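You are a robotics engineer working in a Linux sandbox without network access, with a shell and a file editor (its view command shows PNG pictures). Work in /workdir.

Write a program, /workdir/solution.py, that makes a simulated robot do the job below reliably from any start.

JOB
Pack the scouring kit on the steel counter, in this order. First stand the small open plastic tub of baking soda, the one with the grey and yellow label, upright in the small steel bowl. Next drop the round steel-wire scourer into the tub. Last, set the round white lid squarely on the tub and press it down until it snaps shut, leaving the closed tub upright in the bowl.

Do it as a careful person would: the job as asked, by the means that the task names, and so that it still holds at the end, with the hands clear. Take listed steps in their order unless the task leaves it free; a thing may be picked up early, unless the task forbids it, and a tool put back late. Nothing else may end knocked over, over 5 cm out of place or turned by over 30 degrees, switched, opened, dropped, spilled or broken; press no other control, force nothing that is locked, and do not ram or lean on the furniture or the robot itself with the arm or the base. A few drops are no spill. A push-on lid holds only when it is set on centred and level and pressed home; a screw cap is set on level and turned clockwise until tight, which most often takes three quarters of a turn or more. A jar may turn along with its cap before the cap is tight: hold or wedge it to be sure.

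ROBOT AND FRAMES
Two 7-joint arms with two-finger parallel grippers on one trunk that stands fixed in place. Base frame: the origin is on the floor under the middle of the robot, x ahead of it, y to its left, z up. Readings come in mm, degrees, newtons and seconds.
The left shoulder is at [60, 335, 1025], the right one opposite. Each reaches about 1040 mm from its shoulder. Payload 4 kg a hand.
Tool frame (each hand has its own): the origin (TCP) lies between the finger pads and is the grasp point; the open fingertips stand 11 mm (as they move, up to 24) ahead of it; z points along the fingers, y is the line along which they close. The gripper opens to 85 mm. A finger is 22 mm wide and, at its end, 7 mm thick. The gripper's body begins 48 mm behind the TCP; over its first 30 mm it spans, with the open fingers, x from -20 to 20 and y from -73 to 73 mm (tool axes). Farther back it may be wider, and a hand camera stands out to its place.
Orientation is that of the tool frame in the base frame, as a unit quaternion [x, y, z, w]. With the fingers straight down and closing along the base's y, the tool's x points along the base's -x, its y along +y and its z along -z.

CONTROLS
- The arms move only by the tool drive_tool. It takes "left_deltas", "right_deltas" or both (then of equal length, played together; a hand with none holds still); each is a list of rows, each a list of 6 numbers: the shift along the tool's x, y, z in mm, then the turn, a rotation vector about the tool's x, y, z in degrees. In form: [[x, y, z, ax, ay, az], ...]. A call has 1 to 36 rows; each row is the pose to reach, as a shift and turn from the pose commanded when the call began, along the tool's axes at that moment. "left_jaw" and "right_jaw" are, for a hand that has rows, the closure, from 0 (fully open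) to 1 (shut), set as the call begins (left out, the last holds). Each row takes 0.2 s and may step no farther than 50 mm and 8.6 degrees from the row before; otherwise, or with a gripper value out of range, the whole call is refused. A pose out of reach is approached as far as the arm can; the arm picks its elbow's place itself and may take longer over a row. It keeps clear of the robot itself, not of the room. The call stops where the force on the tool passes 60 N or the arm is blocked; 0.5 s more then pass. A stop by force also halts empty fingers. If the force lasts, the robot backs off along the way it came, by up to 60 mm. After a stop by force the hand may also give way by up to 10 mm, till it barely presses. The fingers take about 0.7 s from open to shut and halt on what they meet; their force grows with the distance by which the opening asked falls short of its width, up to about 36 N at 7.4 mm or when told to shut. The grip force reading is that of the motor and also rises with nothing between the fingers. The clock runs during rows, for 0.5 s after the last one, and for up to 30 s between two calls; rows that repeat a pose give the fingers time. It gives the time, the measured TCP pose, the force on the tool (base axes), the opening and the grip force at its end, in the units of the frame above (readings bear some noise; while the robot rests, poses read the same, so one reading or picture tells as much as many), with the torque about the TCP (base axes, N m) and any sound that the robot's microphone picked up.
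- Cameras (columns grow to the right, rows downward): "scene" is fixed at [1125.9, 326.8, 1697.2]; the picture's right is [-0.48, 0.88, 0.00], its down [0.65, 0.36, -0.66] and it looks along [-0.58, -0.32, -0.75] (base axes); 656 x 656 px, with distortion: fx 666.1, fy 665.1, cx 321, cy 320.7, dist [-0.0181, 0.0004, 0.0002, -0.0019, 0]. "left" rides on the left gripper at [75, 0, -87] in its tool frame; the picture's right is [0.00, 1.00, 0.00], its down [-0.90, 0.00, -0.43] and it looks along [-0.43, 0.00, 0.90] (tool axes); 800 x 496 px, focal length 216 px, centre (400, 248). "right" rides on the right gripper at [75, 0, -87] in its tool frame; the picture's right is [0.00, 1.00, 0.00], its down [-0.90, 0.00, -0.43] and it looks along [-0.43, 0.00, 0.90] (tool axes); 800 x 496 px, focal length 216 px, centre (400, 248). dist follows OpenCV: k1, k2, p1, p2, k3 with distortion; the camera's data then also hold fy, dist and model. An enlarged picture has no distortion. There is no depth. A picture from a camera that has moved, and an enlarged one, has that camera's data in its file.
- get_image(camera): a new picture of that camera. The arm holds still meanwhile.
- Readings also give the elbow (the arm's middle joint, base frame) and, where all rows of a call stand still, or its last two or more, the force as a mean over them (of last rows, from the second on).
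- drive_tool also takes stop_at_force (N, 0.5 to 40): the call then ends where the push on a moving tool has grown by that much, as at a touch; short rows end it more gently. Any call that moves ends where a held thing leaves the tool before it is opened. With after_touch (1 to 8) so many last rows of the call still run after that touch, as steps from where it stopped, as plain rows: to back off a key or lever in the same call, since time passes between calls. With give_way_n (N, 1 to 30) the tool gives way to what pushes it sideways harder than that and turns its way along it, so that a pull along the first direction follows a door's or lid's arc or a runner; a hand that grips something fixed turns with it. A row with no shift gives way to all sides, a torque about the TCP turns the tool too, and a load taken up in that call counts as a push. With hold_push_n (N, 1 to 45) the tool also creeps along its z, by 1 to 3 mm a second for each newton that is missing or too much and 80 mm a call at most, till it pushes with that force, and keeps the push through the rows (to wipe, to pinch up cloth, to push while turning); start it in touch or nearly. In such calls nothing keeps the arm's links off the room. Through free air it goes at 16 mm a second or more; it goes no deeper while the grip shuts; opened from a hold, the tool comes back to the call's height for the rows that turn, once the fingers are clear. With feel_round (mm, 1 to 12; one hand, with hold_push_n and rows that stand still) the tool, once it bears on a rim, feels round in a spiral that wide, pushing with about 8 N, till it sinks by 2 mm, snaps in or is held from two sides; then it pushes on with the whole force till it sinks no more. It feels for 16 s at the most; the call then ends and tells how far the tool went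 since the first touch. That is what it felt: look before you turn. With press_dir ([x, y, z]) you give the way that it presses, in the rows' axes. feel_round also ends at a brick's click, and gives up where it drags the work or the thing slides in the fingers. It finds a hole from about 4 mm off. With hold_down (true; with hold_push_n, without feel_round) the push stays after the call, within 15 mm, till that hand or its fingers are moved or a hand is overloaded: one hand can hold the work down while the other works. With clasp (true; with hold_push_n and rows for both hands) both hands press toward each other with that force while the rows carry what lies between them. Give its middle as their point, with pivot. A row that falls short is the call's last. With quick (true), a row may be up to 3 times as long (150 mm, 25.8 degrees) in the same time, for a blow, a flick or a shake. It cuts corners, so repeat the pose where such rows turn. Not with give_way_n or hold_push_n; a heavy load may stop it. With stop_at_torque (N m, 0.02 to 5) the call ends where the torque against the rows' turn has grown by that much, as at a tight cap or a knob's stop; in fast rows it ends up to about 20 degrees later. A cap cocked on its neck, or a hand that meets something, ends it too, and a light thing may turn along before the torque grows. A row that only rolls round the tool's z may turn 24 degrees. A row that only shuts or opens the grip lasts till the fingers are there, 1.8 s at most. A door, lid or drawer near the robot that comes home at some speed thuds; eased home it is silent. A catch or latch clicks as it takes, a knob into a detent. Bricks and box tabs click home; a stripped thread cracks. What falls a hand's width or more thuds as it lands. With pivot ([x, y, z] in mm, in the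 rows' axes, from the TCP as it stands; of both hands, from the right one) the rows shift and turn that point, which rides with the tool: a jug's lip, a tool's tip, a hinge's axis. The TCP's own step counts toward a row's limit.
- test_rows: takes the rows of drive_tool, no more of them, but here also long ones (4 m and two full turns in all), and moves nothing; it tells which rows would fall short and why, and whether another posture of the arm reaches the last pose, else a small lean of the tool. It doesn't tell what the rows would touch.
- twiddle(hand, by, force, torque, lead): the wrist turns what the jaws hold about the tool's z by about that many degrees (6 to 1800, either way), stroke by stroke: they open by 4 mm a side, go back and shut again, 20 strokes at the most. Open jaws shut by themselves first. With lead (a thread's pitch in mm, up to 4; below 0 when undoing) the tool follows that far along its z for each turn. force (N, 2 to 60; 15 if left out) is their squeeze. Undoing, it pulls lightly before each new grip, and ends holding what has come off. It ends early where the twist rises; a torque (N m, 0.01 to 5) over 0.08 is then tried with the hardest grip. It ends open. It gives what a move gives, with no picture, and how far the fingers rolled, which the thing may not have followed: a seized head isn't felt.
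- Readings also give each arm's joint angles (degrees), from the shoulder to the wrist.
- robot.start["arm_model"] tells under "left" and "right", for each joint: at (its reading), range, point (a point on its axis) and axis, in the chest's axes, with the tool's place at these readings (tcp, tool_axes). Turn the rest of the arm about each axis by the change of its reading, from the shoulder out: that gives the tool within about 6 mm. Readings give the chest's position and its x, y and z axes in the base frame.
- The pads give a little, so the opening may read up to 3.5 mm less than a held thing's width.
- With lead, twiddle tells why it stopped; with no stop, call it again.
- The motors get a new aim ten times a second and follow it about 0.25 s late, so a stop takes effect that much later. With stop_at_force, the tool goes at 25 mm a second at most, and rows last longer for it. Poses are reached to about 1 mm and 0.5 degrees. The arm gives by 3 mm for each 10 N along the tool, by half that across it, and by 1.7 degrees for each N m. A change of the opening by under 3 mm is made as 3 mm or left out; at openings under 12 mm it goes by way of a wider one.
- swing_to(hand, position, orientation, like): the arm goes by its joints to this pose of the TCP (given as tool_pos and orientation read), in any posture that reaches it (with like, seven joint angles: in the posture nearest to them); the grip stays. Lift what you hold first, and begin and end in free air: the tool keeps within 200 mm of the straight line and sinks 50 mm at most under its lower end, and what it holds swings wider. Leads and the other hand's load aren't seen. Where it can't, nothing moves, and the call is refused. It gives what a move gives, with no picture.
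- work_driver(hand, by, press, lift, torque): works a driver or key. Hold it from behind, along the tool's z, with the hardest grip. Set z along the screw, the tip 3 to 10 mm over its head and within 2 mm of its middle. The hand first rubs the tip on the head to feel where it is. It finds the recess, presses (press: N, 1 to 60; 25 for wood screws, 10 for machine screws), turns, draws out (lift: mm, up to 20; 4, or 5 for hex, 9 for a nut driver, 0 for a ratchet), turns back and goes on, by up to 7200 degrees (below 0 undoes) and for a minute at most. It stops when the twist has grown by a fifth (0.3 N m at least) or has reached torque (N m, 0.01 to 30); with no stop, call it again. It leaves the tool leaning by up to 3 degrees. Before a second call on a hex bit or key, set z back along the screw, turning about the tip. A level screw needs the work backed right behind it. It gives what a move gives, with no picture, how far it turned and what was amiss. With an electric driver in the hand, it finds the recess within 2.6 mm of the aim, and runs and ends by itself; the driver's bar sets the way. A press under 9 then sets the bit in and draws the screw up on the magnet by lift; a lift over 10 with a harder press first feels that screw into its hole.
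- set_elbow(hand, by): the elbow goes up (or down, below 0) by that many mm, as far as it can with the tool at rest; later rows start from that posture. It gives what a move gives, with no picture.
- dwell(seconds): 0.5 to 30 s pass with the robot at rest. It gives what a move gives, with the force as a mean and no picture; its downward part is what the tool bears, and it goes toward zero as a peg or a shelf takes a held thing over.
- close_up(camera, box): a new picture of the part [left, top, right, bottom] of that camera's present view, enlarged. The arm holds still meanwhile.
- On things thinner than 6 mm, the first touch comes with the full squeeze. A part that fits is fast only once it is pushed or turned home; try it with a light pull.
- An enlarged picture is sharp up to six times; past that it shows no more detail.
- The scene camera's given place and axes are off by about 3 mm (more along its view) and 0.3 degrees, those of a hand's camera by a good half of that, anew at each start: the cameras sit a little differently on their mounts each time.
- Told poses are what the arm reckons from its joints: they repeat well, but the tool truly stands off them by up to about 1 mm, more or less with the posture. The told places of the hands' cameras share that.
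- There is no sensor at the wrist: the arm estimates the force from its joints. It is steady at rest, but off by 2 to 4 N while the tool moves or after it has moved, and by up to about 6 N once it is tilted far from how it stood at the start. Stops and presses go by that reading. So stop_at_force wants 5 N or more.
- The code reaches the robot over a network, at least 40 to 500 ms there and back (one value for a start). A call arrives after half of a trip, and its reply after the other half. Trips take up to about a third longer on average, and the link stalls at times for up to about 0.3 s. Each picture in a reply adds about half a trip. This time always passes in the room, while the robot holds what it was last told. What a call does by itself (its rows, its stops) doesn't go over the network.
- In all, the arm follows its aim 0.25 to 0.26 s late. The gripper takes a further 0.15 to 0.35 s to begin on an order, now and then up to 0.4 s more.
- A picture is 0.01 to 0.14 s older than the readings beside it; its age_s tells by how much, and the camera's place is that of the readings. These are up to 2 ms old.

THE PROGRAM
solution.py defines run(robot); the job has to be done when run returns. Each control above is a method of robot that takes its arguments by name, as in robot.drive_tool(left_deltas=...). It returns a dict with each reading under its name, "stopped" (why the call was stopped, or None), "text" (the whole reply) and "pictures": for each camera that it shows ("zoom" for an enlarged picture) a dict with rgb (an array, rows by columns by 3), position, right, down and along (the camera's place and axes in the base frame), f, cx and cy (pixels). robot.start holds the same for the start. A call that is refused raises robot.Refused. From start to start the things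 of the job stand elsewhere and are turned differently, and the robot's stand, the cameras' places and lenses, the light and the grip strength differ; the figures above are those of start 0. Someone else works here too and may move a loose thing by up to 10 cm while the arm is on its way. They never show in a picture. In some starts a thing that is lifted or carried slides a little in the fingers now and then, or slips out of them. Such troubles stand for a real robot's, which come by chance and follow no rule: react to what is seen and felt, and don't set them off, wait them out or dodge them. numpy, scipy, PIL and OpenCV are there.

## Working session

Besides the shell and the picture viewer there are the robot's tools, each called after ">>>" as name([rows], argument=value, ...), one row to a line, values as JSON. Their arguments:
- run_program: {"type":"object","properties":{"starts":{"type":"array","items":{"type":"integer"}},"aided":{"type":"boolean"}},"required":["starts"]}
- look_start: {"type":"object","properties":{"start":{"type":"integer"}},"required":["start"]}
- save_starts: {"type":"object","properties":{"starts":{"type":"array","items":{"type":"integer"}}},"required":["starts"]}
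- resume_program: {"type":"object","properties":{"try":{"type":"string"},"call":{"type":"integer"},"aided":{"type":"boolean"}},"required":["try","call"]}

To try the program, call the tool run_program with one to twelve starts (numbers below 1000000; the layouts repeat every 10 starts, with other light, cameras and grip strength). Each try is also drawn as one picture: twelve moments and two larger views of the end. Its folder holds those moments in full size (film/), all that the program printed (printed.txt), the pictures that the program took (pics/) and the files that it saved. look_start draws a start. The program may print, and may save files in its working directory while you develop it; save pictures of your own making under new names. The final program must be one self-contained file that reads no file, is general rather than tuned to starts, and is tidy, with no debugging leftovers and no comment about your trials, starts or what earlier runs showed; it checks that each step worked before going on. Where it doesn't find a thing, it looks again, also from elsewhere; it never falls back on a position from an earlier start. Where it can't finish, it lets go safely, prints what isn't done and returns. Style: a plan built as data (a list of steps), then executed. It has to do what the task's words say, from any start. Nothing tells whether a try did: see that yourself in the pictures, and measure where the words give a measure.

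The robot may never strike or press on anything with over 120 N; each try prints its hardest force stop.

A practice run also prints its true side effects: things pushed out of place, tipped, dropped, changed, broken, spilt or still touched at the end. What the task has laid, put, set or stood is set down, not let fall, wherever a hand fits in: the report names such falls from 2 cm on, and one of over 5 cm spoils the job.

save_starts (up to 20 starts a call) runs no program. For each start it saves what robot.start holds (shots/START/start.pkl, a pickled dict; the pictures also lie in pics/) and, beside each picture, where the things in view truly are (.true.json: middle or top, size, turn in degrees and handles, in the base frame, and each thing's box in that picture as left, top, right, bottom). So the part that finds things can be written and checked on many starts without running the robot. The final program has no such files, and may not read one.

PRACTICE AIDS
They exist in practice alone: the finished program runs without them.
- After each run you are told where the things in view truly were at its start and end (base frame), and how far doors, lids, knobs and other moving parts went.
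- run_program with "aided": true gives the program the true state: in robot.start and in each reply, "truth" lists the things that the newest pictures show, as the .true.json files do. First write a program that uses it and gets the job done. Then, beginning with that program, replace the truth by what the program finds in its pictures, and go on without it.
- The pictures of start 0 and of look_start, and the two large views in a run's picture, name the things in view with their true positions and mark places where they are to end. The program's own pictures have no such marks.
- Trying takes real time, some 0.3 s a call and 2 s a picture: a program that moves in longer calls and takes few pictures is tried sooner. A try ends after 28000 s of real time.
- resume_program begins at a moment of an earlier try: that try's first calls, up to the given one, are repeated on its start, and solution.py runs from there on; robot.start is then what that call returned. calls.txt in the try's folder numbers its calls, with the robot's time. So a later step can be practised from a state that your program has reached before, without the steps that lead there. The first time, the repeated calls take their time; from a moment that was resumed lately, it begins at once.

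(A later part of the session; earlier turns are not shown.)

```bash
cd /workdir; cat dev/c_robot.py dev/d_plan.py
```

```text
# --------------------------------------------------------------------------- the robot

UPPER_ARM, FOREARM, WRIST_TO_TCP = 420.8, 314.3, 309.5
OPEN = 85.0     # the jaws' widest opening
SHUT_TIP = np.array([-11.0, 0.0, 24.5])     # the lower corner of the shut fingers, in the tool frame
TOUCH = 6.0     # the force (N) that tells of a touch that is sought
GUARD = 8.0     # the force that ends a move close to things


class Failure(Exception):
    """The job can't be finished."""


class Setback(Failure):
    """Something went wrong that a new try may mend."""


class Lost(Setback):
    def __init__(self, kind):
        super().__init__(f"the {kind} is not where it was")
        self.kind = kind


class Link:
    """The robot's controls, with its latest readings and the sounds heard so far."""

    def __init__(self, robot):
        self.robot, self.readings, self.sounds = robot, dict(robot.start), []

    def call(self, control, **arguments):
        try:
            reply = getattr(self.robot, control)(**arguments)
        except self.robot.Refused as refusal:
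            raise Setback(f"{control} was refused: {refusal}") from refusal
        self.readings.update(reply)
        if reply.get("heard"):
            self.sounds.append(str(reply["heard"]))
        return reply

    def heard(self, word):
        return any(word in sound for sound in self.sounds)


class Arm:
    def __init__(self, link, hand):
        self.link, self.hand = link, hand
        self.outward = 1 if hand == "left" else -1
        self.shoulder = np.add(link.readings["chest position"], [60.0, 335.0 * self.outward, 0.0])

    @property
    def position(self):
        return np.array(self.link.readings[f"{self.hand}_tool_pos"], float)

    @property
    def axes(self):
        return Rotation.from_quat(self.link.readings[f"{self.hand}_orientation"]).as_matrix()

    @property
    def width(self):
        return self.link.readings[f"{self.hand}_grip_width"]

    def posture(self, position, axes):
        """Rough joint angles, elbow up, for a pose; None where it is out of easy reach."""
        wrist = position - WRIST_TO_TCP * axes[:, 2] - self.shoulder
        span = np.linalg.norm(wrist)
        if not (300 < span < 724 and wrist[0] > 100):
            return None
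        pan = np.degrees(np.arctan2(wrist[1], wrist[0]))
        lift = np.radians(angle(wrist, UP)) - np.arccos((UPPER_ARM**2 + span**2 - FOREARM**2) / (2 * UPPER_ARM * span))
        upper = UPPER_ARM * (np.sin(lift) * heading(pan) + np.cos(lift) * UP)
        if angle(wrist - upper, axes[:, 2]) > 108:
            return None
        bend = angle(upper, wrist - upper)
        nod = angle(axes[:, 2], UP) - np.degrees(lift) - bend
        return [float(a) for a in (-self.outward * pan, np.degrees(lift), 0, bend, 0, nod, 0)]

    def drive(self, rows, jaw=None, **options):
        if jaw is not None:
            options[f"{self.hand}_jaw"] = float(1 - jaw / OPEN)
        return self.link.call("drive_tool", **{f"{self.hand}_deltas": np.asarray(rows, float).tolist()}, **options)

    def row(self, position, axes=None):
        """The shift and turn from the present pose to another."""
        turn = Rotation.from_matrix(np.eye(3) if axes is None else self.axes.T @ axes)
        return np.append((position - self.position) @ self.axes, turn.as_rotvec(degrees=True))

    def can_follow(self, poses):
        rows = [self.row(*pose).tolist() for pose in poses]
        return "fall short" not in self.link.call("test_rows", **{f"{self.hand}_deltas": rows})["text"]

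    def move(self, position, axes=None, step=24.0, touch=None):
        """Go straight to a pose at about `step` mm a row. Tells whether something stopped the hand."""
        row = self.row(position, axes)
        count = min(int(max(np.linalg.norm(row[:3]) / step, np.linalg.norm(row[3:]) / 4)) + 1, 36)
        done = np.arange(1, count + 1) / count
        if touch:
            return bool(self.drive(np.outer(done, row), stop_at_force=touch)["stopped"])
        return bool(self.drive(np.outer(done * done * (3 - 2 * done), row))["stopped"])

    def go(self, position, axes=None, step=24.0, touch=None):
        """Move through free air, and make sure of arriving."""
        for _ in range(2):
            if self.move(position, axes, step, touch):
                raise Setback(f"the {self.hand} hand was stopped on its way")
            if np.linalg.norm(position - self.position) < 2.5:
                return
        raise Setback(f"the {self.hand} hand fell short of its aim")

    def set_jaws(self, opening):
        self.drive(np.zeros((1, 6)), jaw=opening)
        self.drive(np.zeros((2, 6)))

    def swing(self, position, axes):
        self.link.call("swing_to", hand=self.hand, position=position.tolist(), like=self.posture(position, axes),
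                       orientation=Rotation.from_matrix(axes).as_quat().tolist())


class Camera:
    """A camera that is fixed in the room or rides on an arm."""

    def __init__(self, link, name, arm=None):
        self.link, self.name, self.arm = link, name, arm
        self.whole = self.carrier_then = None       # the last whole picture, and whence it was taken
        self.mount, self.mount_score = None, 0.5

    def carrier(self):
        return (self.arm.position, self.arm.axes) if self.arm else (np.zeros(3), np.eye(3))

    def view(self, picture):
        view = View(picture)
        if self.mount is not None:
            view.eye = self.arm.position + self.arm.axes @ self.mount
        return view

    def picture(self):
        self.whole = self.view(self.link.call("get_image", camera=self.name)["pictures"][self.name])
        self.carrier_then = self.carrier()
        return self.whole

    def enlarge(self, points, border=0):
        """An enlarged picture that takes in the points."""
        (origin, axes), (origin_then, axes_then) = self.carrier(), self.carrier_then
        pixels = self.whole.pixels(origin_then + (points - origin) @ axes @ axes_then.T)
        size = self.whole.size
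        half = size * np.clip(((np.ptp(pixels, axis=0) + 2 * border) / size).max(), 1 / 6, 1) / 2
        middle = np.clip((pixels.min(axis=0) + pixels.max(axis=0)) / 2, half, size - half)
        box = [int(edge) for edge in (*(middle - half), *(middle + half))]
        return self.view(self.link.call("close_up", camera=self.name, box=box)["pictures"]["zoom"])

    def close_up(self, thing):
        return self.enlarge(thing.top + (SHAPES[thing.kind].radius + 25) * spokes(thing.axis, 16))

    def calibrate(self):
        """Learn the camera's true place on the hand, whose jaws are open and empty."""
        position, axes = self.carrier()
        mount, score = find_mount(self.enlarge(position + pad_edges()[0] @ axes.T, border=25), position, axes)
        if score > self.mount_score:
            self.mount, self.mount_score = mount, score


# --------------------------------------------------------------------------- grips and stances

@dataclass(frozen=True)
class Grip:
    """How a thing is held."""
    tilts: tuple      # of the fingers from straight down, the best first
    ahead: float      # of the TCP, from the middle of the thing's top
    up: float
    closing: float    # the opening asked for
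    width: float      # the least opening read in a good grip
    goal_rise: float  # of the thing's top over the goal's when it is let go


GRIPS = {
    # The tub's neck is wider than the jaws, so they slide on from the side, below it.
    "tub": Grip((50, 54, 58), -7.5, -24, 74, 81, 22.5),
    "scourer": Grip((42, 50, 58, 30, 65), -4, -4, 52, 45, 31),
    # The lid is wider than the jaws too: their tips pinch it short of its widest point.
    "lid": Grip((60,), -25, 7, 77, 82, 10.5),
}
SIDE_LOOKS = ((-115, 0), (-70, 70), (-70, -70))     # (ahead, across) from which a thing shows past shut fingers
LOOKS = ((-75, 0), *SIDE_LOOKS)
CRUISE = 165.0      # height of the TCP over the counter on the way between things
STAND_OFF = 25.0    # how far behind their grip the fingers pass the tub's neck or the lid


@dataclass(frozen=True)
class Stance:
    """The way a hand comes at a thing."""
    arm: Arm
    azimuth: float
    tilt: float

    @property
    def axes(self):
        return attitude(self.azimuth, self.tilt)

    @property
    def tip_drop(self):
        """How far the open fingertips reach below the TCP."""
        return 11 * (abs(self.axes[2, 0]) + abs(self.axes[2, 2]))

    def point(self, origin, ahead=0.0, across=0.0, up=0.0):
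        return origin + ahead * heading(self.azimuth) + across * self.axes[:, 1] + up * UP

    def reaches(self, *positions):
        return all(self.arm.posture(position, self.axes) for position in positions)


def at_height(point, z):
    return np.append(point[:2], z)


def hand_hull():
    """Points (tool frame) on the underside and the flanks of the open hand."""
    points = [(-11, 49.5, 12), (-11, 51.5, -15), (-14, 62.5, -32), (-20, 73, -48), (-20, 73, -78),
              (-20, 30, -48), (-40, 20, -70), (-54, 22, -85), (-54, 22, -122)]
    points += [(x, y, z) for z in (-100, -150, -200, -250) for x, y in ((0, 46), (-33, 33), (-46, 0))]
    return np.array(points + [(x, -y, z) for x, y, z in points], float)


def clearance(position, axes, things):
    """The least gap between the hand and the things, if it comes down from above."""
    hull = position + hand_hull() @ axes.T
    return min((np.maximum(np.linalg.norm((hull - thing.top)[:, :2], axis=1) - SHAPES[thing.kind].radius,
                           hull[:, 2] - thing.top[2]).min() for thing in things), default=np.inf)


def rated_stances(arm, tilt, azimuths, grip, top, others, height):
    """(cost, stance, TCP places) of the ways to hold a thing whose top is at `top`, coming down from `height`."""
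    natural = np.degrees(np.arctan2(*(top - arm.shoulder)[1::-1]))
    for azimuth in azimuths[abs(azimuths - natural) < 75]:
        stance = Stance(arm, azimuth, tilt)
        tcp = stance.point(top, grip.ahead, up=grip.up)
        behind = stance.point(tcp, -STAND_OFF)
        look = at_height(stance.point(top, *LOOKS[0]), height)
        places = [look, at_height(behind, height), behind, stance.point(tcp, 8), at_height(tcp, height)]
        blind = [not stance.reaches(at_height(stance.point(top, *look), height)) for look in SIDE_LOOKS]
        if stance.reaches(*places) and not all(blind):
            gap = min(clearance(place, stance.axes, others) for place in (tcp, behind))
            stretch = np.linalg.norm(tcp - WRIST_TO_TCP * stance.axes[:, 2] - arm.shoulder)
            cost = (((azimuth - natural) / 35) ** 2 + abs(natural) / 90 + 0.3 * sum(blind)
                    + (max(25 - gap, 0) / 8) ** 2 + (max(stretch - 670, 430 - stretch, 0) / 50) ** 2)
            yield cost, stance, places


@dataclass(frozen=True)
class Route:
    """How one hand takes a thing and brings it to its goal."""
    cost: float
    taking: Stance
    giving: Stance
    poses: list       # that the hand passes through


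def routes(arms, things, kind, goal, height, twist):
    """All routes that seem in reach, the cheapest first. `twist` turns them a little, for a new try."""
    grip, found = GRIPS[kind], []
    azimuths = np.arange(-101.25, 102, 22.5) + twist
    near_thing = [thing for thing in things.values() if thing.kind != kind]
    near_goal = [thing for thing in near_thing if thing.kind not in ("bowl", "tub")]
    for arm, (rank, tilt) in product(arms, enumerate(grip.tilts)):
        ways_in = rated_stances(arm, tilt, azimuths, grip, things[kind].top, near_thing, height)
        ways_out = rated_stances(arm, tilt, azimuths, grip, things[goal].top + grip.goal_rise * UP, near_goal, height)
        for (cost_in, taking, places_in), (cost_out, giving, places_out) in product(ways_in, ways_out):
            poses = [(places_out[0], giving.axes), *((place, taking.axes) for place in places_in),
                     *((place, giving.axes) for place in places_out[::-1])]
            cost = cost_in + cost_out + 0.5 * rank + ((taking.azimuth - giving.azimuth) / 70) ** 2
            found.append(Route(cost, taking, giving, poses))
    return sorted(found, key=lambda route: route.cost)
```

```bash
cd /workdir; cat dev/e_job.py
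```

```text
# --------------------------------------------------------------------------- the job

# Place, azimuth and tilt of the left hand; the right one mirrors them.
LOOKOUTS = (((400, 280, 1160), 0, 38), ((560, 430, 1150), -10, 35), ((520, 170, 1220), 10, 35))
REST = ((330, 440, 1200), 0, 25)


class Job:
    """What is known of the counter, and the moves that the steps are made of."""

    def __init__(self, robot):
        self.link = Link(robot)
        self.arms = [Arm(self.link, hand) for hand in HANDS]
        self.cameras = {arm.hand: Camera(self.link, arm.hand, arm) for arm in self.arms}
        self.cameras["scene"] = Camera(self.link, "scene")
        self.ground = None     # height of the counter
        self.things = {}       # the things whose places are known, but for the load
        self.route = None      # of the hand at work
        self.stance = None     # the route's stance that it is in
        self.load = None       # the thing in that hand, in the tool frame
        self.source = None     # where it was taken from
        self.parting = None    # where the hand parted with it
        self.misses = 0        # setbacks that call for another route

    @property
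    def arm(self):
        return self.stance.arm

    @property
    def cruise(self):
        return self.ground + CRUISE

    @property
    def camera(self):
        return self.cameras[self.arm.hand]

    # ---- seeing

    def inspect(self, guess, camera=None, **slack):
        """A thing's pose from an enlarged picture, or None if it isn't where guessed."""
        view = (camera or self.camera).close_up(guess)
        found = fit_scourer(view, guess) if guess.kind == "scourer" else fit_rings(view, guess, **slack)
        believed = found.support >= SHAPES[guess.kind].enough and abs(found.top[2] - guess.top[2]) < 25
        return found if believed else None

    def search(self, kind, views):
        """Look for a thing all over the counter, and note its place if it shows."""
        for guess in candidates(views, kind, self.ground):
            near, far = sorted((self.cameras[hand] for hand in HANDS), key=lambda c: apart(c.whole.eye, guess.top))
            for camera in (near, self.cameras["scene"], far):
                found = self.inspect(guess, camera)
                if found:
                    self.things[kind] = found
                    return

    def pictures(self):
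        return [camera.picture() for camera in self.cameras.values()]

    def overview(self, lookout):
        self.park(lookout)
        return self.pictures()

    def survey(self):
        """Find the counter's height and all the things, from one lookout after another."""
        for lookout in LOOKOUTS:
            views = self.overview(lookout)
            for hand in HANDS:
                self.cameras[hand].calibrate()
            if not self.things:
                self.ground = counter_height(views)
            for kind in SHAPES:
                if kind not in self.things:
                    self.search(kind, views)
                feet = [thing.foot[2] for thing in self.things.values() if thing.kind != "scourer"]
                self.ground = float(np.median(feet or self.ground))
            if len(self.things) == len(SHAPES):
                return
        raise Setback("not found: " + ", ".join(kind for kind in SHAPES if kind not in self.things))

    def find(self, kind):
        """Find a thing again if its place isn't known: from here first, then from the lookouts."""
        for lookout in (None, *LOOKOUTS):
            if kind not in self.things:
                self.search(kind, self.overview(lookout) if lookout else self.pictures())
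        if kind not in self.things:
            raise Lost(kind)

    def look_for(self, guess, looks, **slack):
        """A thing's pose as seen from close by, from one place after another; None if it doesn't show."""
        places = [at_height(self.stance.point(guess.top, *look), self.cruise) for look in looks]
        for place in filter(self.stance.reaches, places):
            self.arm.go(place, self.stance.axes)
            seen = self.inspect(guess, **slack)
            if seen:
                self.things[guess.kind] = seen
                return seen
        return None

    def look_at(self, kind, looks):
        """Measure a thing anew that should be about where it was."""
        seen = self.look_for(self.things[kind], looks, lean=0.05 if kind == "bowl" else 5.0)
        if not seen:
            raise Lost(kind)
        return seen

    def see_bowl(self, goal):
        """Make sure that the bowl, and with it the goal, is still under the hand that hides most of it."""
        bowl, ok = self.things["bowl"], False
        for camera in sorted(self.cameras.values(), key=lambda camera: camera is not self.camera):
            seen = fit_rings(camera.close_up(bowl), bowl, reach=8.0)
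            if seen.support > 0.28 and apart(seen.top, bowl.top) < 12:
                ok = True
        if not ok:
            raise Lost(goal)

    def carried(self):
        """The load's pose in the room."""
        axes = self.arm.axes
        return replace(self.load, top=self.arm.position + axes @ self.load.top, axis=axes @ self.load.axis)

    def hold(self, thing):
        axes = self.arm.axes
        self.load = replace(thing, top=(thing.top - self.arm.position) @ axes, axis=thing.axis @ axes)

    def part(self):
        self.load, self.parting = None, self.arm.position

    def see_load(self):
        """Make sure that the load is still in the hand, and see how it sits there."""
        guess = self.carried()
        seen = self.inspect(guess, lean=8.0)
        if guess.kind == "scourer":
            held = seen and apart(seen.top, guess.top) < 25
        else:
            held = self.arm.width > GRIPS[guess.kind].closing + 1.2
        if not held:
            self.part()
            raise Setback(f"the {guess.kind} slipped out of the fingers")
        self.hold(seen or guess)

    # ---- moving

    def rise(self, extra=0.0):
        if self.arm.position[2] < self.cruise + extra - 2:
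            self.arm.move(at_height(self.arm.position, self.cruise + extra), step=14.0)

    def park(self, pose):
        """Take both empty hands to a pose and its mirror image, the one at work first."""
        place, azimuth, tilt = pose
        if self.stance:
            self.rise(50)
        for arm in sorted(self.arms, key=lambda arm: arm.position[2]):
            position = np.array(place, float) * [1, arm.outward, 1]
            if np.linalg.norm(arm.position - position) > 10:
                arm.swing(position, attitude(azimuth * arm.outward, tilt))
        self.stance = None

    def bring(self, top, axis=UP, **manner):
        """Take the load's top to a place, with its axis as given."""
        axes = turn_onto(self.stance.axes @ self.load.axis, axis) @ self.stance.axes
        self.arm.go(top - axes @ self.load.top, axes, **manner)

    def feel_down(self, depth):
        """Go down slowly till the hand or its load bears on something. Tells whether it does."""
        return self.arm.move(self.arm.position - depth * UP, step=1.2, touch=TOUCH)

    def back_out(self):
        """Take the open fingers clear of the thing between them."""
        self.arm.move(self.stance.point(self.arm.position, -STAND_OFF), step=4.0, touch=GUARD)
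        self.rise()

    # ---- picking up

    def choose(self, kind, goal):
        """Settle on the best route that the arm can follow, from where it is or else from rest."""
        def open_to(route):
            return route.taking.arm.can_follow(route.poses)

        choices = routes(self.arms, self.things, kind, goal, self.cruise, 7.5 * (self.misses % 3))
        if not choices:
            raise Setback(f"no hand reaches both the {kind} and the {goal}")
        self.route = choices[0]
        if not (self.stance and self.arm is self.route.taking.arm and open_to(self.route)):
            self.park(REST)
            self.route = next(filter(open_to, choices[:25]), choices[0])

    def pick_up(self, kind, goal, meet):
        """Measure the goal while the hand is still empty, then take the thing and lift it."""
        grip = GRIPS[kind]
        self.choose(kind, goal)
        self.stance = self.route.giving
        self.arm.set_jaws(OPEN)
        self.look_at(goal, LOOKS)
        self.stance = self.route.taking
        self.look_at(kind, LOOKS)
        meet(self, grip)
        self.arm.set_jaws(grip.closing)
        if self.arm.width < grip.width:
            self.arm.set_jaws(OPEN)
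            self.back_out()
            raise Setback(f"the {kind} was not gripped")
        self.source = self.things.pop(kind)
        self.hold(replace(self.source, top=self.stance.point(self.arm.position, -grip.ahead, up=-grip.up)))
        self.rise()
        self.see_load()
        self.stance = self.route.giving

    def close_in(self, kind, ahead, up, step=6.0):
        """Take the open hand to a place by a thing, and see that the thing is still there."""
        thing, origin = self.things[kind], self.arm.position
        stopped = self.arm.move(self.stance.point(thing.top, ahead, up=up), self.stance.axes, step, GUARD)
        seen = not stopped and self.inspect(thing, lean=5.0)
        if not seen or apart(seen.top, thing.top) > 10:
            self.arm.move(origin, step=step)
            raise Lost(kind)
        self.things[kind] = seen

    def come_down(self, kind, ahead):
        """Bring the open fingertips down to just over the height of a thing."""
        above = at_height(self.stance.point(self.things[kind].top, ahead), self.cruise)
        self.arm.go(above, self.stance.axes)
        self.close_in(kind, ahead, self.stance.tip_drop + 8)

    def meet_tub(self, grip):
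        self.come_down("tub", grip.ahead - STAND_OFF)
        self.close_in("tub", grip.ahead - STAND_OFF, grip.up)
        self.close_in("tub", grip.ahead, grip.up, step=2.0)
        self.arm.move(self.stance.point(self.things["tub"].top, grip.ahead, up=grip.up), step=1.0)

    def meet_scourer(self, grip):
        self.come_down("scourer", grip.ahead)
        self.close_in("scourer", grip.ahead, grip.up)

    def meet_lid(self, grip):
        """Skim the open fingertips over the counter till they push the lid a little."""
        self.come_down("lid", grip.ahead - STAND_OFF)
        self.close_in("lid", grip.ahead - STAND_OFF, grip.up, step=3.0)
        self.arm.go(self.stance.point(self.things["lid"].top, grip.ahead + 5, up=grip.up), self.stance.axes, step=2.0)

    # ---- delivering

    def lower(self, top, axis=UP):
        """Carry the load level to above a place, and lower it to a little over it."""
        self.bring(at_height(top, self.carried().top[2]), axis)
        self.see_load()
        self.bring(top + 14 * axis, axis, step=6.0, touch=GUARD)
        self.see_load()

    def set_down(self, top):
        """Lower the load the last bit, till it stands with its top about at a place, and let go."""
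        self.bring(top + 8 * UP, step=3.0, touch=GUARD)
        if not self.feel_down(18):
            raise Setback(f"nothing bears the {self.load.kind}")
        self.let_go()

    def put_back(self):
        if self.load:
            self.stance = self.route.taking
            self.lower(self.source.top)
            self.set_down(self.source.top)

    def let_go(self):
        thing = self.carried()
        self.arm.set_jaws(OPEN)
        self.part()
        sunk = self.arm.position[2] - thing.top[2] - GRIPS[thing.kind].up
        if thing.kind == "tub" and sunk > 3:
            self.arm.move(self.arm.position - sunk * UP, step=2.0, touch=GUARD)
        self.back_out()

    def stand_tub(self):
        seated = self.things["bowl"].top + GRIPS["tub"].goal_rise * UP
        self.lower(seated)
        self.see_bowl("bowl")
        self.set_down(seated)

    def drop_scourer(self):
        """Let the scourer go where the opening fingers just clear the rim."""
        grip = GRIPS["scourer"]
        offset = (self.stance.axes @ self.load.top) @ heading(self.stance.azimuth)
        release = self.stance.point(self.things["tub"].top, -offset, up=grip.goal_rise + grip.up)
        self.arm.go(at_height(release, self.cruise), self.stance.axes)
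        self.arm.go(release, step=4.0, touch=GUARD)
        self.see_bowl("tub")
        self.arm.set_jaws(OPEN)
        self.part()
        self.rise()

    def lay_lid(self):
        tub = self.things["tub"]
        resting = tub.top + GRIPS["lid"].goal_rise * tub.axis
        self.lower(resting, tub.axis)
        self.see_bowl("tub")
        self.bring(resting, tub.axis, step=2.0, touch=GUARD)
        self.let_go()

    # ---- checking and finishing

    def finger_to(self, point, touch=GUARD):
        """Come down on a point with the tip of the shut fingers. Tells whether they were stopped."""
        tcp = point - self.stance.axes @ SHUT_TIP
        self.arm.set_jaws(0)
        self.arm.go(at_height(tcp, self.cruise), self.stance.axes)
        return self.arm.move(tcp, step=5.0, touch=touch)

    def upright_in_bowl(self, thing, lean):
        return apart(thing.top, self.look_at("bowl", SIDE_LOOKS).top) < 16 and thing.lean < lean

    def tub_stands(self):
        guess = Thing("tub", self.things["bowl"].top + GRIPS["tub"].goal_rise * UP)
        tub = self.look_for(guess, SIDE_LOOKS, reach=20.0, lean=8.0)
        return bool(tub) and self.upright_in_bowl(tub, 4.0)

    def covers_powder(self):
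        tub = self.look_at("tub", SIDE_LOOKS)
        return bare_powder(self.camera.close_up(tub), tub) < 0.82

    def tuck_scourer(self):
        """If the scourer is in the tub, make sure that it lies below the rim."""
        if not self.covers_powder():
            return False
        if self.finger_to(self.things["tub"].top - 11 * UP, touch=15.0):
            raise Setback("the scourer sticks out")
        self.rise()
        return self.covers_powder()

    def square_lid(self, lid, tub):
        """Draw the lid under a light fingertip towards its high side, till its skirt drops over the rim."""
        offset = FLAT * (lid.top - tub.top)
        way = -unit(offset if np.linalg.norm(offset) > 4 else FLAT * (lid.axis - tub.axis))
        self.finger_to(lid.top + 3 * UP)
        self.feel_down(9)
        self.arm.move(self.arm.position - UP)
        self.arm.move(self.arm.position + (np.linalg.norm(offset) + 4) * way, step=1.0)

    def press_lid(self, lid, force):
        self.finger_to(self.stance.point(lid.top, -2, up=1.5))
        self.arm.drive(np.zeros((6, 6)), hold_push_n=force, press_dir=(-UP @ self.arm.axes).tolist())

    def shut_lid(self):
        """If the lid lies on the tub, square it up and press it till it snaps."""
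        tub, forces, draws = self.things["tub"], [36, 45, 45], 0
        lid = Thing("lid", tub.top + 6 * tub.axis, tub.axis)
        while True:
            lid = self.look_for(lid, SIDE_LOOKS, reach=20.0, lean=8.0)
            if lid and self.link.heard("snap"):
                if not self.upright_in_bowl(lid, 8.0):
                    raise Failure("the shut tub is not upright in the bowl")
                return True
            if not lid or apart(lid.top, tub.top) > 20 or not forces:
                return False
            if angle(lid.axis, tub.axis) > 1.7 and draws < 3:
                self.square_lid(lid, tub)
                draws += 1
            else:
                self.press_lid(lid, forces.pop(0))
                draws = 0
            self.rise()

    def has_landed(self, goal, check):
        """Whether the load left the hand at its goal and is as it should be there."""
        landed = self.parting is not None and apart(self.parting, self.things[goal].top) < 130
        if landed:
            self.stance = self.route.giving
            self.arm.set_jaws(OPEN)
            landed = check(self)
        self.parting = None
        return landed

    def recover(self, setback):
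        """Get clear after a setback, and forget what no longer holds."""
        if self.stance:
            self.rise()
        if self.load:
            with suppress(Setback):
                self.see_load()
        if isinstance(setback, Lost):
            self.things.pop(setback.kind, None)
        else:
            self.misses += 1

    def finish(self):
        self.put_back()
        self.park(REST)


# --------------------------------------------------------------------------- the plan

@dataclass(frozen=True)
class Step:
    words: str
    thing: str
    goal: str
    meet: callable       # brings the open jaws round the thing
    deliver: callable    # takes it to its goal
    check: callable      # looks, and tells whether the step is done


PLAN = [
    Step("stand the tub in the bowl", "tub", "bowl", Job.meet_tub, Job.stand_tub, Job.tub_stands),
    Step("drop the scourer into the tub", "scourer", "tub", Job.meet_scourer, Job.drop_scourer, Job.tuck_scourer),
    Step("snap the lid onto the tub", "lid", "tub", Job.meet_lid, Job.lay_lid, Job.shut_lid),
]
TRIES = 8


def carry_out(job, step):
    for _ in range(TRIES):
        try:
            job.put_back()
            job.find(step.goal)
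            if job.has_landed(step.goal, step.check):
                return
            job.find(step.thing)
            job.pick_up(step.thing, step.goal, step.meet)
            step.deliver(job)
        except Setback as setback:
            print(f"Trying again to {step.words}: {setback}.")
            job.recover(setback)
    raise Failure("too many tries")


def run(robot):
    job, undone = Job(robot), list(PLAN)
    try:
        job.survey()
        while undone:
            carry_out(job, undone[0])
            print(f"Done: {undone.pop(0).words}.")
    except Failure as failure:
        print(f"Not done ({failure}): " + "; ".join(step.words for step in undone))
    try:
        job.finish()
    except Setback as setback:
        print(f"The hands are not clear: {setback}.")
```

```bash
cd /workdir; cat dev/z_debug.py dev/qlib.py dev/mont.py
```

```text
# ---------------- dev only
np.set_printoptions(precision=1, suppress=True, linewidth=170)
_N = {'baking soda tub': 'tub', 'small steel bowl': 'bowl', 'steel scourer': 'scourer', 'lid': 'lid'}
TRUTH = {}; _N['tub/cap']='lid'; _n = [0]; _last=[None]
_call = Link.call
def _dcall(self, control, **a):
    r = _call(self, control, **a); _n[0] += 1
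    for t in r.get('truth') or []:
        if t['name'] in _N: TRUTH[_N[t['name']]] = t
    if control == 'drive_tool' and (r.get('stopped') or r.get('heard') or 'hold_push_n' in a):
        h = 'left' if 'left_deltas' in a else 'right'
        print(f'   [{_n[0]}] stop', r[h + '_tool_pos'], 'F', r[h + '_contact_force'], 'w', r[h + '_grip_width'], r[h + '_grip_force'], str(r.get('stopped')).split('hand): ')[-1][:200 if 'hold_push_n' in a else 40], r.get('heard') or '')
    return r
Link.call = _dcall
def _tr(kind):
    t = TRUTH.get(kind)
    return None if not t else (np.array(t['centre'], float), t.get('tilt'), t.get('top_z'))
def _rep(fit):
    def w(view, guess, **s):
        f = fit(view, guess, **s); t = _tr(guess.kind); mid = (f.top + f.foot) / 2
        print(f'   [{_n[0]}] see {guess.kind} {f.support:.2f}', mid, 'lean', np.degrees(f.axis[:2]), *(('err', mid - t[0], 'tilt', t[1], t[2] or '') if t else ()))
        return f
    return w
fit_rings=_rep(fit_rings); fit_scourer=_rep(fit_scourer)
def _wrap(name, after):
    fn = getattr(Job, name)
    def w(self, *a, **k):
        r = fn(self, *a, **k); after(self, *a); return r
    setattr(Job, name, w)
def _st(self, *a): r=self.route; print(f' [{_n[0]}] route', a[:2], r.taking.arm.hand, r.taking.azimuth, r.giving.azimuth, r.taking.tilt, 'cost', round(r.cost,1), 'ground', round(self.ground, 1))
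_wrap('choose', _st)
_cf=Arm.can_follow
def _dcf(self,p):
    r=_cf(self,p)
    if not r: print('unreachable',self.hand,self.link.readings['text'][:120])
    return r
Arm.can_follow=_dcf
_sb=Job.see_bowl
def _dsb(self,g): print('   see_bowl'); _sb(self,g)
Job.see_bowl=_dsb
_wrap('see_load', lambda s: print('     load', s.load.top @ s.arm.axes.T @ np.array([heading(s.stance.azimuth), s.stance.axes[:,1], UP]).T, 'w', s.arm.width, 'gf', s.link.readings[s.arm.hand + '_grip_force']))

_wrap('square_lid', lambda s,l,t: print('squared: off',l.top-t.top,'tilt',np.degrees(l.axis-t.axis)[:2]))
_wrap('press_lid', lambda s,l,f: print('pressed',f,'tip off',s.arm.position+s.arm.axes@SHUT_TIP-l.top))
_wrap('let_go', lambda s: print('     let go w',s.arm.width))
_cal=Camera.calibrate
def _dcal(self): _cal(self); print('   mount',self.name,self.mount,round(float(self.mount_score),2))
Camera.calibrate=_dcal
_bp=bare_powder
def bare_powder(v,t):
    r=_bp(v,t); print('   bare',round(r,2),TRUTH.get('scourer',{}).get('centre'),TRUTH.get('scourer',{}).get('top_z')); return r
_fin=Job.finish
def _dfin(self):
    _fin(self); self.cameras['scene'].picture(); print('END snap',self.link.heard('snap'),*[(k,TRUTH[k]['centre'],TRUTH[k].get('tilt')) for k in ('tub','bowl','lid') if k in TRUTH])
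Job.finish=_dfin
import builtins
_log=open('log.txt','w')
def print(*a):
    builtins.print(*a,file=_log,flush=True)
    s=' '.join(map(str,a))
    if not s.startswith(' ') and not s.startswith('Done'): builtins.print(s[:170])
def T(k):
    t=TRUTH.get(k); return t and (t['centre'],t.get('tilt'))
def setup(robot,hand,az,tilt,mount,ground=804.):
    job=Job(robot); job.ground=ground; arm=job.arms[HANDS.index(hand)]; job.stance=Stance(arm,az,tilt)
    job.camera.mount=np.array(mount); job.camera.picture(); return job
def state(job,tag):
    r=job.link.readings; h=job.arm.hand
    print(tag,job.arm.position,'F',r[h+'_contact_force'],'w',job.arm.width,r[h+'_grip_force'],job.link.sounds[-1:],'|',str(r.get('stopped'))[-60:])
def rel(job,tag,lid,tub):
    if not lid: print(tag,'unseen',T('lid')); return
    B=np.array([heading(job.stance.azimuth),job.stance.axes[:,1],UP])
    print(tag,'off',B@(lid.top-tub.top),'tilt',np.degrees(B@(lid.axis-tub.axis))[:2],'sup',round(lid.support,2),T('lid'),T('tub'),T('bowl'))
import sys,glob,numpy as np
from PIL import Image, ImageDraw
def mont(fs,out='v.png',cols=3,w=600):
    ims=[]
    for f in fs:
        im=Image.open(f).convert('RGB') if isinstance(f,str) else Image.fromarray(f)
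        im=im.resize((w,int(im.height*w/im.width)),Image.LANCZOS)
        if isinstance(f,str): ImageDraw.Draw(im).text((3,3),f[-28:],fill=(255,255,0))
        ims.append(im)
    rows=[ims[i:i+cols] for i in range(0,len(ims),cols)]
    H=sum(max(i.height for i in r) for r in rows)
    M=Image.new('RGB',(cols*w,H)); y=0
    for r in rows:
        for k,i in enumerate(r): M.paste(i,(k*w,y))
        y+=max(i.height for i in r)
    M.save(out)
if __name__=='__main__':
    mont(sys.argv[3:],cols=int(sys.argv[1]),w=int(sys.argv[2]))
```

>>> run_program(starts=[21,23,27,28,29,30], aided=true)

```text
start 21: the program ran to its end; ended at 255 s after 153 calls; force stops 0; side effects: none; picture: runs/028_start21/film.png
truly, at the start (base frame, mm): baking soda tub middle [802.0, -23.0, 847.0], turned -35.0 degrees; small steel bowl middle [534.0, 158.0, 839.0], turned -38.0 degrees; steel scourer middle [649.0, -311.0, 822.0], turned 45.0 degrees
truly, at the end (base frame, mm): baking soda tub middle [530.0, 154.0, 853.0], turned -35.0 degrees; small steel bowl middle [530.0, 154.0, 839.0], turned -38.0 degrees; steel scourer middle [528.0, 154.0, 852.0]
Trying again to drop the scourer into the tub: the scourer is not where it was.
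unreachable right right hand would fall short: row 2 (row 2: the arm would meet the robot's body; short by 130.0 mm and 14.0 degrees; anot
pressed 36 tip off [-0.9  0.3 -1.8]
END snap True ('tub', [530.0, 154.0, 853.0], 1) ('bowl', [530.0, 154.0, 839.0], 0) ('lid', [529.0, 153.0, 895.0], 1)

start 23: the program ran to its end; ended at 243 s after 152 calls; force stops 0; side effects: none; picture: runs/028_start23/film.png
truly, at the start (base frame, mm): baking soda tub middle [654.0, -219.0, 847.0], turned -14.0 degrees; small steel bowl middle [810.0, 90.0, 839.0], turned -25.0 degrees; steel scourer middle [670.0, -90.0, 822.0], turned 31.0 degrees; lid middle [513.0, 200.0, 809.0], turned -90.0 degrees
truly, at the end (base frame, mm): baking soda tub middle [807.0, 91.0, 853.0], turned 8.0 degrees; small steel bowl middle [806.0, 91.0, 839.0], turned -25.0 degrees; steel scourer middle [806.0, 91.0, 870.0]
Trying again to drop the scourer into the tub: the scourer is not where it was.
pressed 36 tip off [2.7 1.  0.2]
END snap True ('tub', [807.0, 91.0, 853.0], 1) ('bowl', [806.0, 91.0, 839.0], 0) ('lid', [807.0, 91.0, 895.0], 1)

start 27: the program ran to its end; ended at 517 s after 414 calls; force stops 0; side effects: tub tipped; picture: runs/028_start27/film.png
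truly, at the start (base frame, mm): baking soda tub middle [827.0, -165.0, 847.0], turned 49.0 degrees; small steel bowl middle [798.0, 170.0, 839.0], turned -80.0 degrees; steel scourer middle [741.0, -327.0, 822.0], turned -34.0 degrees; lid middle [624.0, 300.0, 809.0], turned -90.0 degrees
truly, at the end (base frame, mm): baking soda tub middle [671.0, -31.0, 844.0], turned 48.0 degrees; small steel bowl middle [798.0, 170.0, 839.0], turned -80.0 degrees; steel scourer middle [741.0, -327.0, 822.0], turned -34.0 degrees
Trying again to stand the tub in the bowl: the left hand was stopped on its way.
Trying again to stand the tub in the bowl: the tub is not where it was.
Trying again to stand the tub in the bowl: the tub is not where it was.
Trying again to stand the tub in the bowl: the tub is not where it was.
Trying again to stand the tub in the bowl: the tub is not where it was.
Trying again to stand the tub in the bowl: the tub is not where it was.
Trying again to stand the tub in the bowl: the tub is not where it was.
Trying again to stand the tub in the bowl: the tub is not where it was.
Not done (too many tries): stand the tub in the bowl; drop the scourer into the tub; snap the lid onto the tub
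END snap False ('tub', [671.0, -31.0, 844.0], 86) ('bowl', [798.0, 170.0, 839.0], 0) ('lid', [624.0, 300.0, 809.0], 0)

start 28: the program ran to its end; ended at 234 s after 154 calls; force stops 0; side effects: none; picture: runs/028_start28/film.png
truly, at the start (base frame, mm): baking soda tub middle [712.0, -172.0, 847.0], turned 130.0 degrees; small steel bowl middle [762.0, 263.0, 839.0], turned -17.0 degrees; steel scourer middle [421.0, -304.0, 822.0], turned 135.0 degrees; lid middle [518.0, 250.0, 809.0], turned -90.0 degrees
truly, at the end (base frame, mm): baking soda tub middle [757.0, 265.0, 853.0], turned 155.0 degrees; small steel bowl middle [757.0, 265.0, 839.0], turned -15.0 degrees; steel scourer middle [756.0, 265.0, 862.0]
Trying again to drop the scourer into the tub: the scourer is not where it was.
pressed 36 tip off [1.1 2.  0.1]
END snap True ('tub', [757.0, 265.0, 853.0], 1) ('bowl', [757.0, 265.0, 839.0], 0) ('lid', [757.0, 265.0, 895.0], 1)

start 29: the program ran to its end; ended at 468 s after 250 calls; force stops 0; side effects: none; picture: runs/028_start29/film.png
truly, at the start (base frame, mm): baking soda tub middle [731.0, -91.0, 847.0], turned -61.0 degrees; small steel bowl middle [928.0, 161.0, 839.0], turned 102.0 degrees; steel scourer middle [853.0, -106.0, 822.0], turned -32.0 degrees; lid middle [639.0, 250.0, 809.0], turned -90.0 degrees
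truly, at the end (base frame, mm): baking soda tub middle [922.0, 162.0, 853.0], turned -40.0 degrees; small steel bowl middle [922.0, 161.0, 839.0], turned 103.0 degrees; steel scourer middle [921.0, 163.0, 851.0]
Trying again to snap the lid onto the tub: the lid slipped out of the fingers.
Trying again to snap the lid onto the tub: the lid was not gripped.
Trying again to snap the lid onto the tub: the lid was not gripped.
Trying again to snap the lid onto the tub: the lid was not gripped.
Trying again to snap the lid onto the tub: the lid was not gripped.
Trying again to snap the lid onto the tub: the lid was not gripped.
Trying again to snap the lid onto the tub: the lid was not gripped.
Trying again to snap the lid onto the tub: the lid was not gripped.
Not done (too many tries): snap the lid onto the tub
END snap False ('tub', [922.0, 162.0, 853.0], 1) ('bowl', [922.0, 161.0, 839.0], 0) ('lid', [717.0, 286.0, 809.0], 0)

start 30: the program ran to its end; ended at 220 s after 140 calls; force stops 0; side effects: none; picture: runs/028_start30/film.png
truly, at the start (base frame, mm): baking soda tub middle [787.0, -154.0, 847.0], turned -60.0 degrees; small steel bowl middle [851.0, 103.0, 839.0], turned -41.0 degrees; steel scourer middle [667.0, -2.0, 822.0], turned 145.0 degrees; lid middle [675.0, 300.0, 809.0], turned -90.0 degrees
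truly, at the end (base frame, mm): baking soda tub middle [849.0, 102.0, 853.0], turned -42.0 degrees; small steel bowl middle [848.0, 101.0, 839.0], turned -44.0 degrees; steel scourer middle [848.0, 102.0, 861.0]
pressed 36 tip off [ 4.4  0.7 -0.1]
END snap True ('tub', [849.0, 102.0, 853.0], 2) ('bowl', [848.0, 101.0, 839.0], 0) ('lid', [849.0, 103.0, 895.0], 2)
```

```bash
cd /workdir; ls runs/028_start27 runs/028_start27/film; head -70 runs/028_start27/log.txt | cut -c1-190
```

```text
runs/028_start27:
calls.txt
film
film.png
log.txt
pics
printed.txt
solution.py

runs/028_start27/film:
00_0s.png
01_36s.png
02_71s.png
03_116s.png
04_148s.png
05_204s.png
06_254s.png
07_320s.png
08_378s.png
09_439s.png
10_479s.png
11_517s.png
   mount left [ 75.4  -1.3 -87.5] 0.71
   mount right [ 76.6  -0.8 -89.3] 0.7
   [8] see tub 1.00 [ 825.7 -167.3  850.1] lean [-0.1 -0. ] err [-1.3 -2.3  3.1] tilt 0 
   [9] see bowl 0.88 [794.1 170.5 842.4] lean [-0. -0.] err [-3.9  0.5  3.4] tilt 0 
   [10] see lid 1.00 [625.6 299.6 807. ] lean [-0. -0.] err [ 1.6 -0.4 -2. ] tilt 0 
   [11] see scourer 0.91 [ 740.5 -328.5  824.9] lean [0. 0.] err [-0.5 -1.5  2.9] tilt 0 
 [14] route ('tub', 'bowl') left -33.75 -11.25 50 cost 0.6 ground 807.4
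   [18] see bowl 1.00 [796.7 169.8 840.4] lean [-0. -0.] err [-1.3 -0.2  1.4] tilt 0 
   [20] see tub 1.00 [ 826.4 -166.1  847.1] lean [0.1 0. ] err [-0.6 -1.1  0.1] tilt 0 
   [23] see tub 0.85 [ 826.2 -165.5  846.3] lean [0.7 0. ] err [-0.8 -0.5 -0.7] tilt 0 
   [25] see tub 0.98 [ 826.5 -165.2  846.5] lean [ 0.2 -0.2] err [-0.5 -0.2 -0.5] tilt 0 
   [27] see tub 0.92 [ 826.6 -165.1  846.4] lean [ 1.  -0.1] err [-0.4 -0.1 -0.6] tilt 0 
   [32] see tub 0.86 [ 827.  -165.1  952.9] lean [0.9 0.1] err [-0.  -0.1 -1.1] tilt 0 
     load [ 7.2 -0.4 24.2] w 82.8 gf 22.3
   [33] stop [805.6, 7.0, 972.7] F [0.3, -2.0, 1.3] w 74.4 0.1 the held thing left the tool; the comman thud
Trying again to stand the tub in the bowl: the left hand was stopped on its way.
   [34] see tub 0.19 [811.3   2.8 965.2] lean [ 4.7 -1.5] err [138.3  29.8 121.2] tilt 86 
   [38] see tub 0.00 [367.5 142.5 850.1] lean [0. 0.] err [-303.5  173.5    6.1] tilt 86 
   [39] see tub 0.23 [383.1 120.2 877.1] lean [ 0. -0.] err [-287.9  151.2   33.1] tilt 86 
   [40] see tub 0.18 [367.4 150.8 843.7] lean [-0. -0.] err [-303.6  181.8   -0.3] tilt 86 
   [41] see tub 0.14 [636.  -71.8 853.1] lean [-0. -0.] err [-35.  -40.8   9.1] tilt 86 
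   [42] see tub 0.15 [619.5 -91.2 858.8] lean [0. 0.] err [-51.5 -60.2  14.8] tilt 86 
   [43] see tub 0.21 [631.  -89.4 850.3] lean [ 0. -0.] err [-40.  -58.4   6.3] tilt 86 
   [44] see tub 0.00 [582.5 175.  850.1] lean [0. 0.] err [-88.5 206.    6.1] tilt 86 
   [45] see tub 0.13 [600.  178.6 849.9] lean [0. 0.] err [-71.  209.6   5.9] tilt 86 
   [46] see tub 0.96 [609.3 249.5 804.1] lean [-0.1 -0. ] err [-61.7 280.5 -39.9] tilt 86 
   [53] see tub 0.23 [619.6   4.1 846.4] lean [ 0. -0.] err [-51.4  35.1   2.4] tilt 86 
   [54] see tub 0.10 [616.4  25.9 830.6] lean [-0.  0.] err [-54.6  56.9 -13.4] tilt 86 
   [55] see tub 0.05 [626.1   4.3 856.1] lean [-0. -0.] err [-44.9  35.3  12.1] tilt 86 
   [56] see tub 0.26 [603.7  18.9 857.4] lean [ 0. -0.] err [-67.3  49.9  13.4] tilt 86 
   [57] see tub 0.11 [528.7  24.3 841.6] lean [-0. -0.] err [-142.3   55.3   -2.4] tilt 86 
   [58] see tub 0.11 [587.6  -8.4 866.7] lean [ 0. -0.] err [-83.4  22.6  22.7] tilt 86 
   [59] see tub 0.23 [623.1 -79.1 879.4] lean [-0.  0.] err [-47.9 -48.1  35.4] tilt 86 
   [60] see tub 0.14 [531.1 -38.4 838.7] lean [-0. -0.] err [-139.9   -7.4   -5.3] tilt 86 
   [61] see tub 0.13 [632.3 -59.6 858.1] lean [-0.  0.] err [-38.7 -28.6  14.1] tilt 86 
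   [67] see tub 0.21 [653.8 -95.3 838.5] lean [ 0. -0.] err [-17.2 -64.3  -5.5] tilt 86 
   [68] see tub 0.11 [619.4 -78.4 854.8] lean [-0.  0.] err [-51.6 -47.4  10.8] tilt 86 
   [69] see tub 0.16 [ 648.  -102.7  856.7] lean [-0.  0.] err [-23.  -71.7  12.7] tilt 86 
   [70] see tub 0.19 [ 491.8 -211.5  863.5] lean [-0. -0.] err [-179.2 -180.5   19.5] tilt 86 
   [71] see tub 0.56 [ 508.9 -211.8  886.6] lean [-0. -0.] err [-162.1 -180.8   42.6] tilt 86 
   [72] see tub 0.12 [ 485.7 -229.1  833. ] lean [0. 0.] err [-185.3 -198.1  -11. ] tilt 86 
   [73] see tub 0.09 [685.4 174.3 851.6] lean [-0. -0.] err [ 14.4 205.3   7.6] tilt 86 
   [74] see tub 0.83 [650.5 251.7 818.4] lean [0. 0.] err [-20.5 282.7 -25.6] tilt 86 
   [75] see tub 0.14 [648.7 225.6 858. ] lean [0. 0.] err [-22.3 256.6  14. ] tilt 86 
   [81] see tub 0.27 [655.  -50.5 857.7] lean [-0.  0.] err [-16.  -19.5  13.7] tilt 86 
   [82] see tub 0.09 [570.7  -1.9 848.4] lean [-0.  0.] err [-100.3   29.1    4.4] tilt 86 
   [83] see tub 0.16 [665.6 -55.3 836.9] lean [-0. -0.] err [ -5.4 -24.3  -7.1] tilt 86 
   [84] see tub 0.32 [ 599.6 -773.1  835.9] lean [-0.  0.] err [ -71.4 -742.1   -8.1] tilt 86 
   [85] see tub 0.00 [ 597.5 -750.   850.1] lean [0. 0.] err [ -73.5 -719.     6.1] tilt 86 
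   [86] see tub 0.00 [ 597.5 -750.   850.1] lean [0. 0.] err [ -73.5 -719.     6.1] tilt 86 
   [87] see tub 0.31 [ 538.5 -757.6  836.5] lean [0. 0.] err [-132.5 -726.6   -7.5] tilt 86 
   [88] see tub 0.00 [ 540.  -750.   850.1] lean [0. 0.] err [-131.  -719.     6.1] tilt 86 
   [89] see tub 0.00 [ 540.  -750.   850.1] lean [0. 0.] err [-131.  -719.     6.1] tilt 86 
Trying again to stand the tub in the bowl: the tub is not where it was.
   [93] see tub 0.28 [656.6 -48.4 852.9] lean [0. 0.] err [-14.4 -17.4   8.9] tilt 86 
   [94] see tub 0.15 [634.8 -25.2 824.6] lean [-0.  0.] err [-36.2   5.8 -19.4] tilt 86 
   [95] see tub 0.12 [664.9 -50.8 844.4] lean [-0. -0.] err [ -6.1 -19.8   0.4] tilt 86 
   [96] see tub 0.33 [ 611.8 -839.2  845. ] lean [-0. -0.] err [ -59.2 -808.2    1. ] tilt 86 
   [97] see tub 0.00 [ 597.5 -750.   850.1] lean [0. 0.] err [ -73.5 -719.     6.1] tilt 86 
   [98] see tub 0.00 [ 597.5 -750.   850.1] lean [0. 0.] err [ -73.5 -719.     6.1] tilt 86 
   [99] see tub 0.27 [449.2 327.7 853.3] lean [0. 0.] err [-221.8  358.7    9.3] tilt 86 
   [100] see tub 0.06 [455.2 338.8 845.6] lean [0. 0.] err [-215.8  369.8    1.6] tilt 86 
   [101] see tub 0.27 [452.9 332.6 860.1] lean [-0. -0.] err [-218.1  363.6   16.1] tilt 86 
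   [107] see tub 0.23 [628.7  -3.7 831.5] lean [-0.  0.] err [-42.3  27.3 -12.5] tilt 86 
   [108] see tub 0.11 [611.   19.6 841.5] lean [-0.  0.] err [-60.   50.6  -2.5] tilt 86 
   [109] see tub 0.23 [656.  -36.6 850. ] lean [ 0. -0.] err [-15.   -5.6   6. ] tilt 86 
   [110] see tub 0.24 [648.3   2.5 848.7] lean [ 0. -0.] err [-22.7  33.5   4.7] tilt 86 
   [111] see tub 0.09 [632.3   7.8 839.1] lean [ 0. -0.] err [-38.7  38.8  -4.9] tilt 86 
   [112] see tub 0.08 [630.5   6.3 852.7] lean [ 0. -0.] err [-40.5  37.3   8.7] tilt 86 
   [113] see tub 0.23 [627.4 -74.6 868.2] lean [ 0. -0.] err [-43.6 -43.6  24.2] tilt 86 
```

```bash
cd /workdir; grep -n "route ('lid" runs/028_start29/log.txt | head -2; awk '/route \(.lid/{c++} c>=1&&c<=2' runs/028_start29/log.txt | cut -c1-190 | head -50
```

```text
44: [91] route ('lid', 'tub') right 33.75 33.75 60 cost 1.4 ground 804.1
53: [113] route ('lid', 'tub') right 41.25 41.25 60 cost 1.6 ground 804.1
 [91] route ('lid', 'tub') right 33.75 33.75 60 cost 1.4 ground 804.1
   [95] see tub 0.98 [920.9 161.4 852.8] lean [0.1 0.8] err [-1.1 -0.6 -0.2] tilt 1 
   [97] see lid 1.00 [638.5 249.8 807. ] lean [0.2 0. ] err [-0.5 -0.2 -2. ] tilt 0 
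   [100] see lid 1.00 [639.4 249.8 807.5] lean [ 0.2 -0. ] err [ 0.4 -0.2 -1.5] tilt 0 
   [102] see lid 1.00 [639.2 249.6 807.5] lean [0.2 0. ] err [ 0.2 -0.4 -1.5] tilt 0 
   [106] stop [622.5, 239.5, 966.1] F [-1.5, -2.3, -0.4] w 77.5 0.0 the held thing left the tool; the comman thud
   [107] see lid 0.06 [626.9 246.3 962.2] lean [ 1.9 -0.4] err [-17.1  -7.7 153.2] tilt 0 
Trying again to snap the lid onto the tub: the lid slipped out of the fingers.
   [112] see lid 1.00 [643.2 254.7 807.2] lean [ 0. -0.] err [-0.8  0.7 -1.8] tilt 0 
 [113] route ('lid', 'tub') right 41.25 41.25 60 cost 1.6 ground 804.1
   [117] see tub 0.97 [921.2 161.5 853.6] lean [0.  0.8] err [-0.8 -0.5  0.6] tilt 1 
   [119] see lid 1.00 [643.3 254.3 807.1] lean [0.2 0. ] err [-0.7  0.3 -1.9] tilt 0 
   [122] see lid 1.00 [643.7 254.6 807.9] lean [0.2 0. ] err [-0.3  0.6 -1.1] tilt 0 
   [124] see lid 1.00 [643.8 254.4 807.9] lean [0.2 0. ] err [-0.2  0.4 -1.1] tilt 0 
Trying again to snap the lid onto the tub: the lid was not gripped.
```

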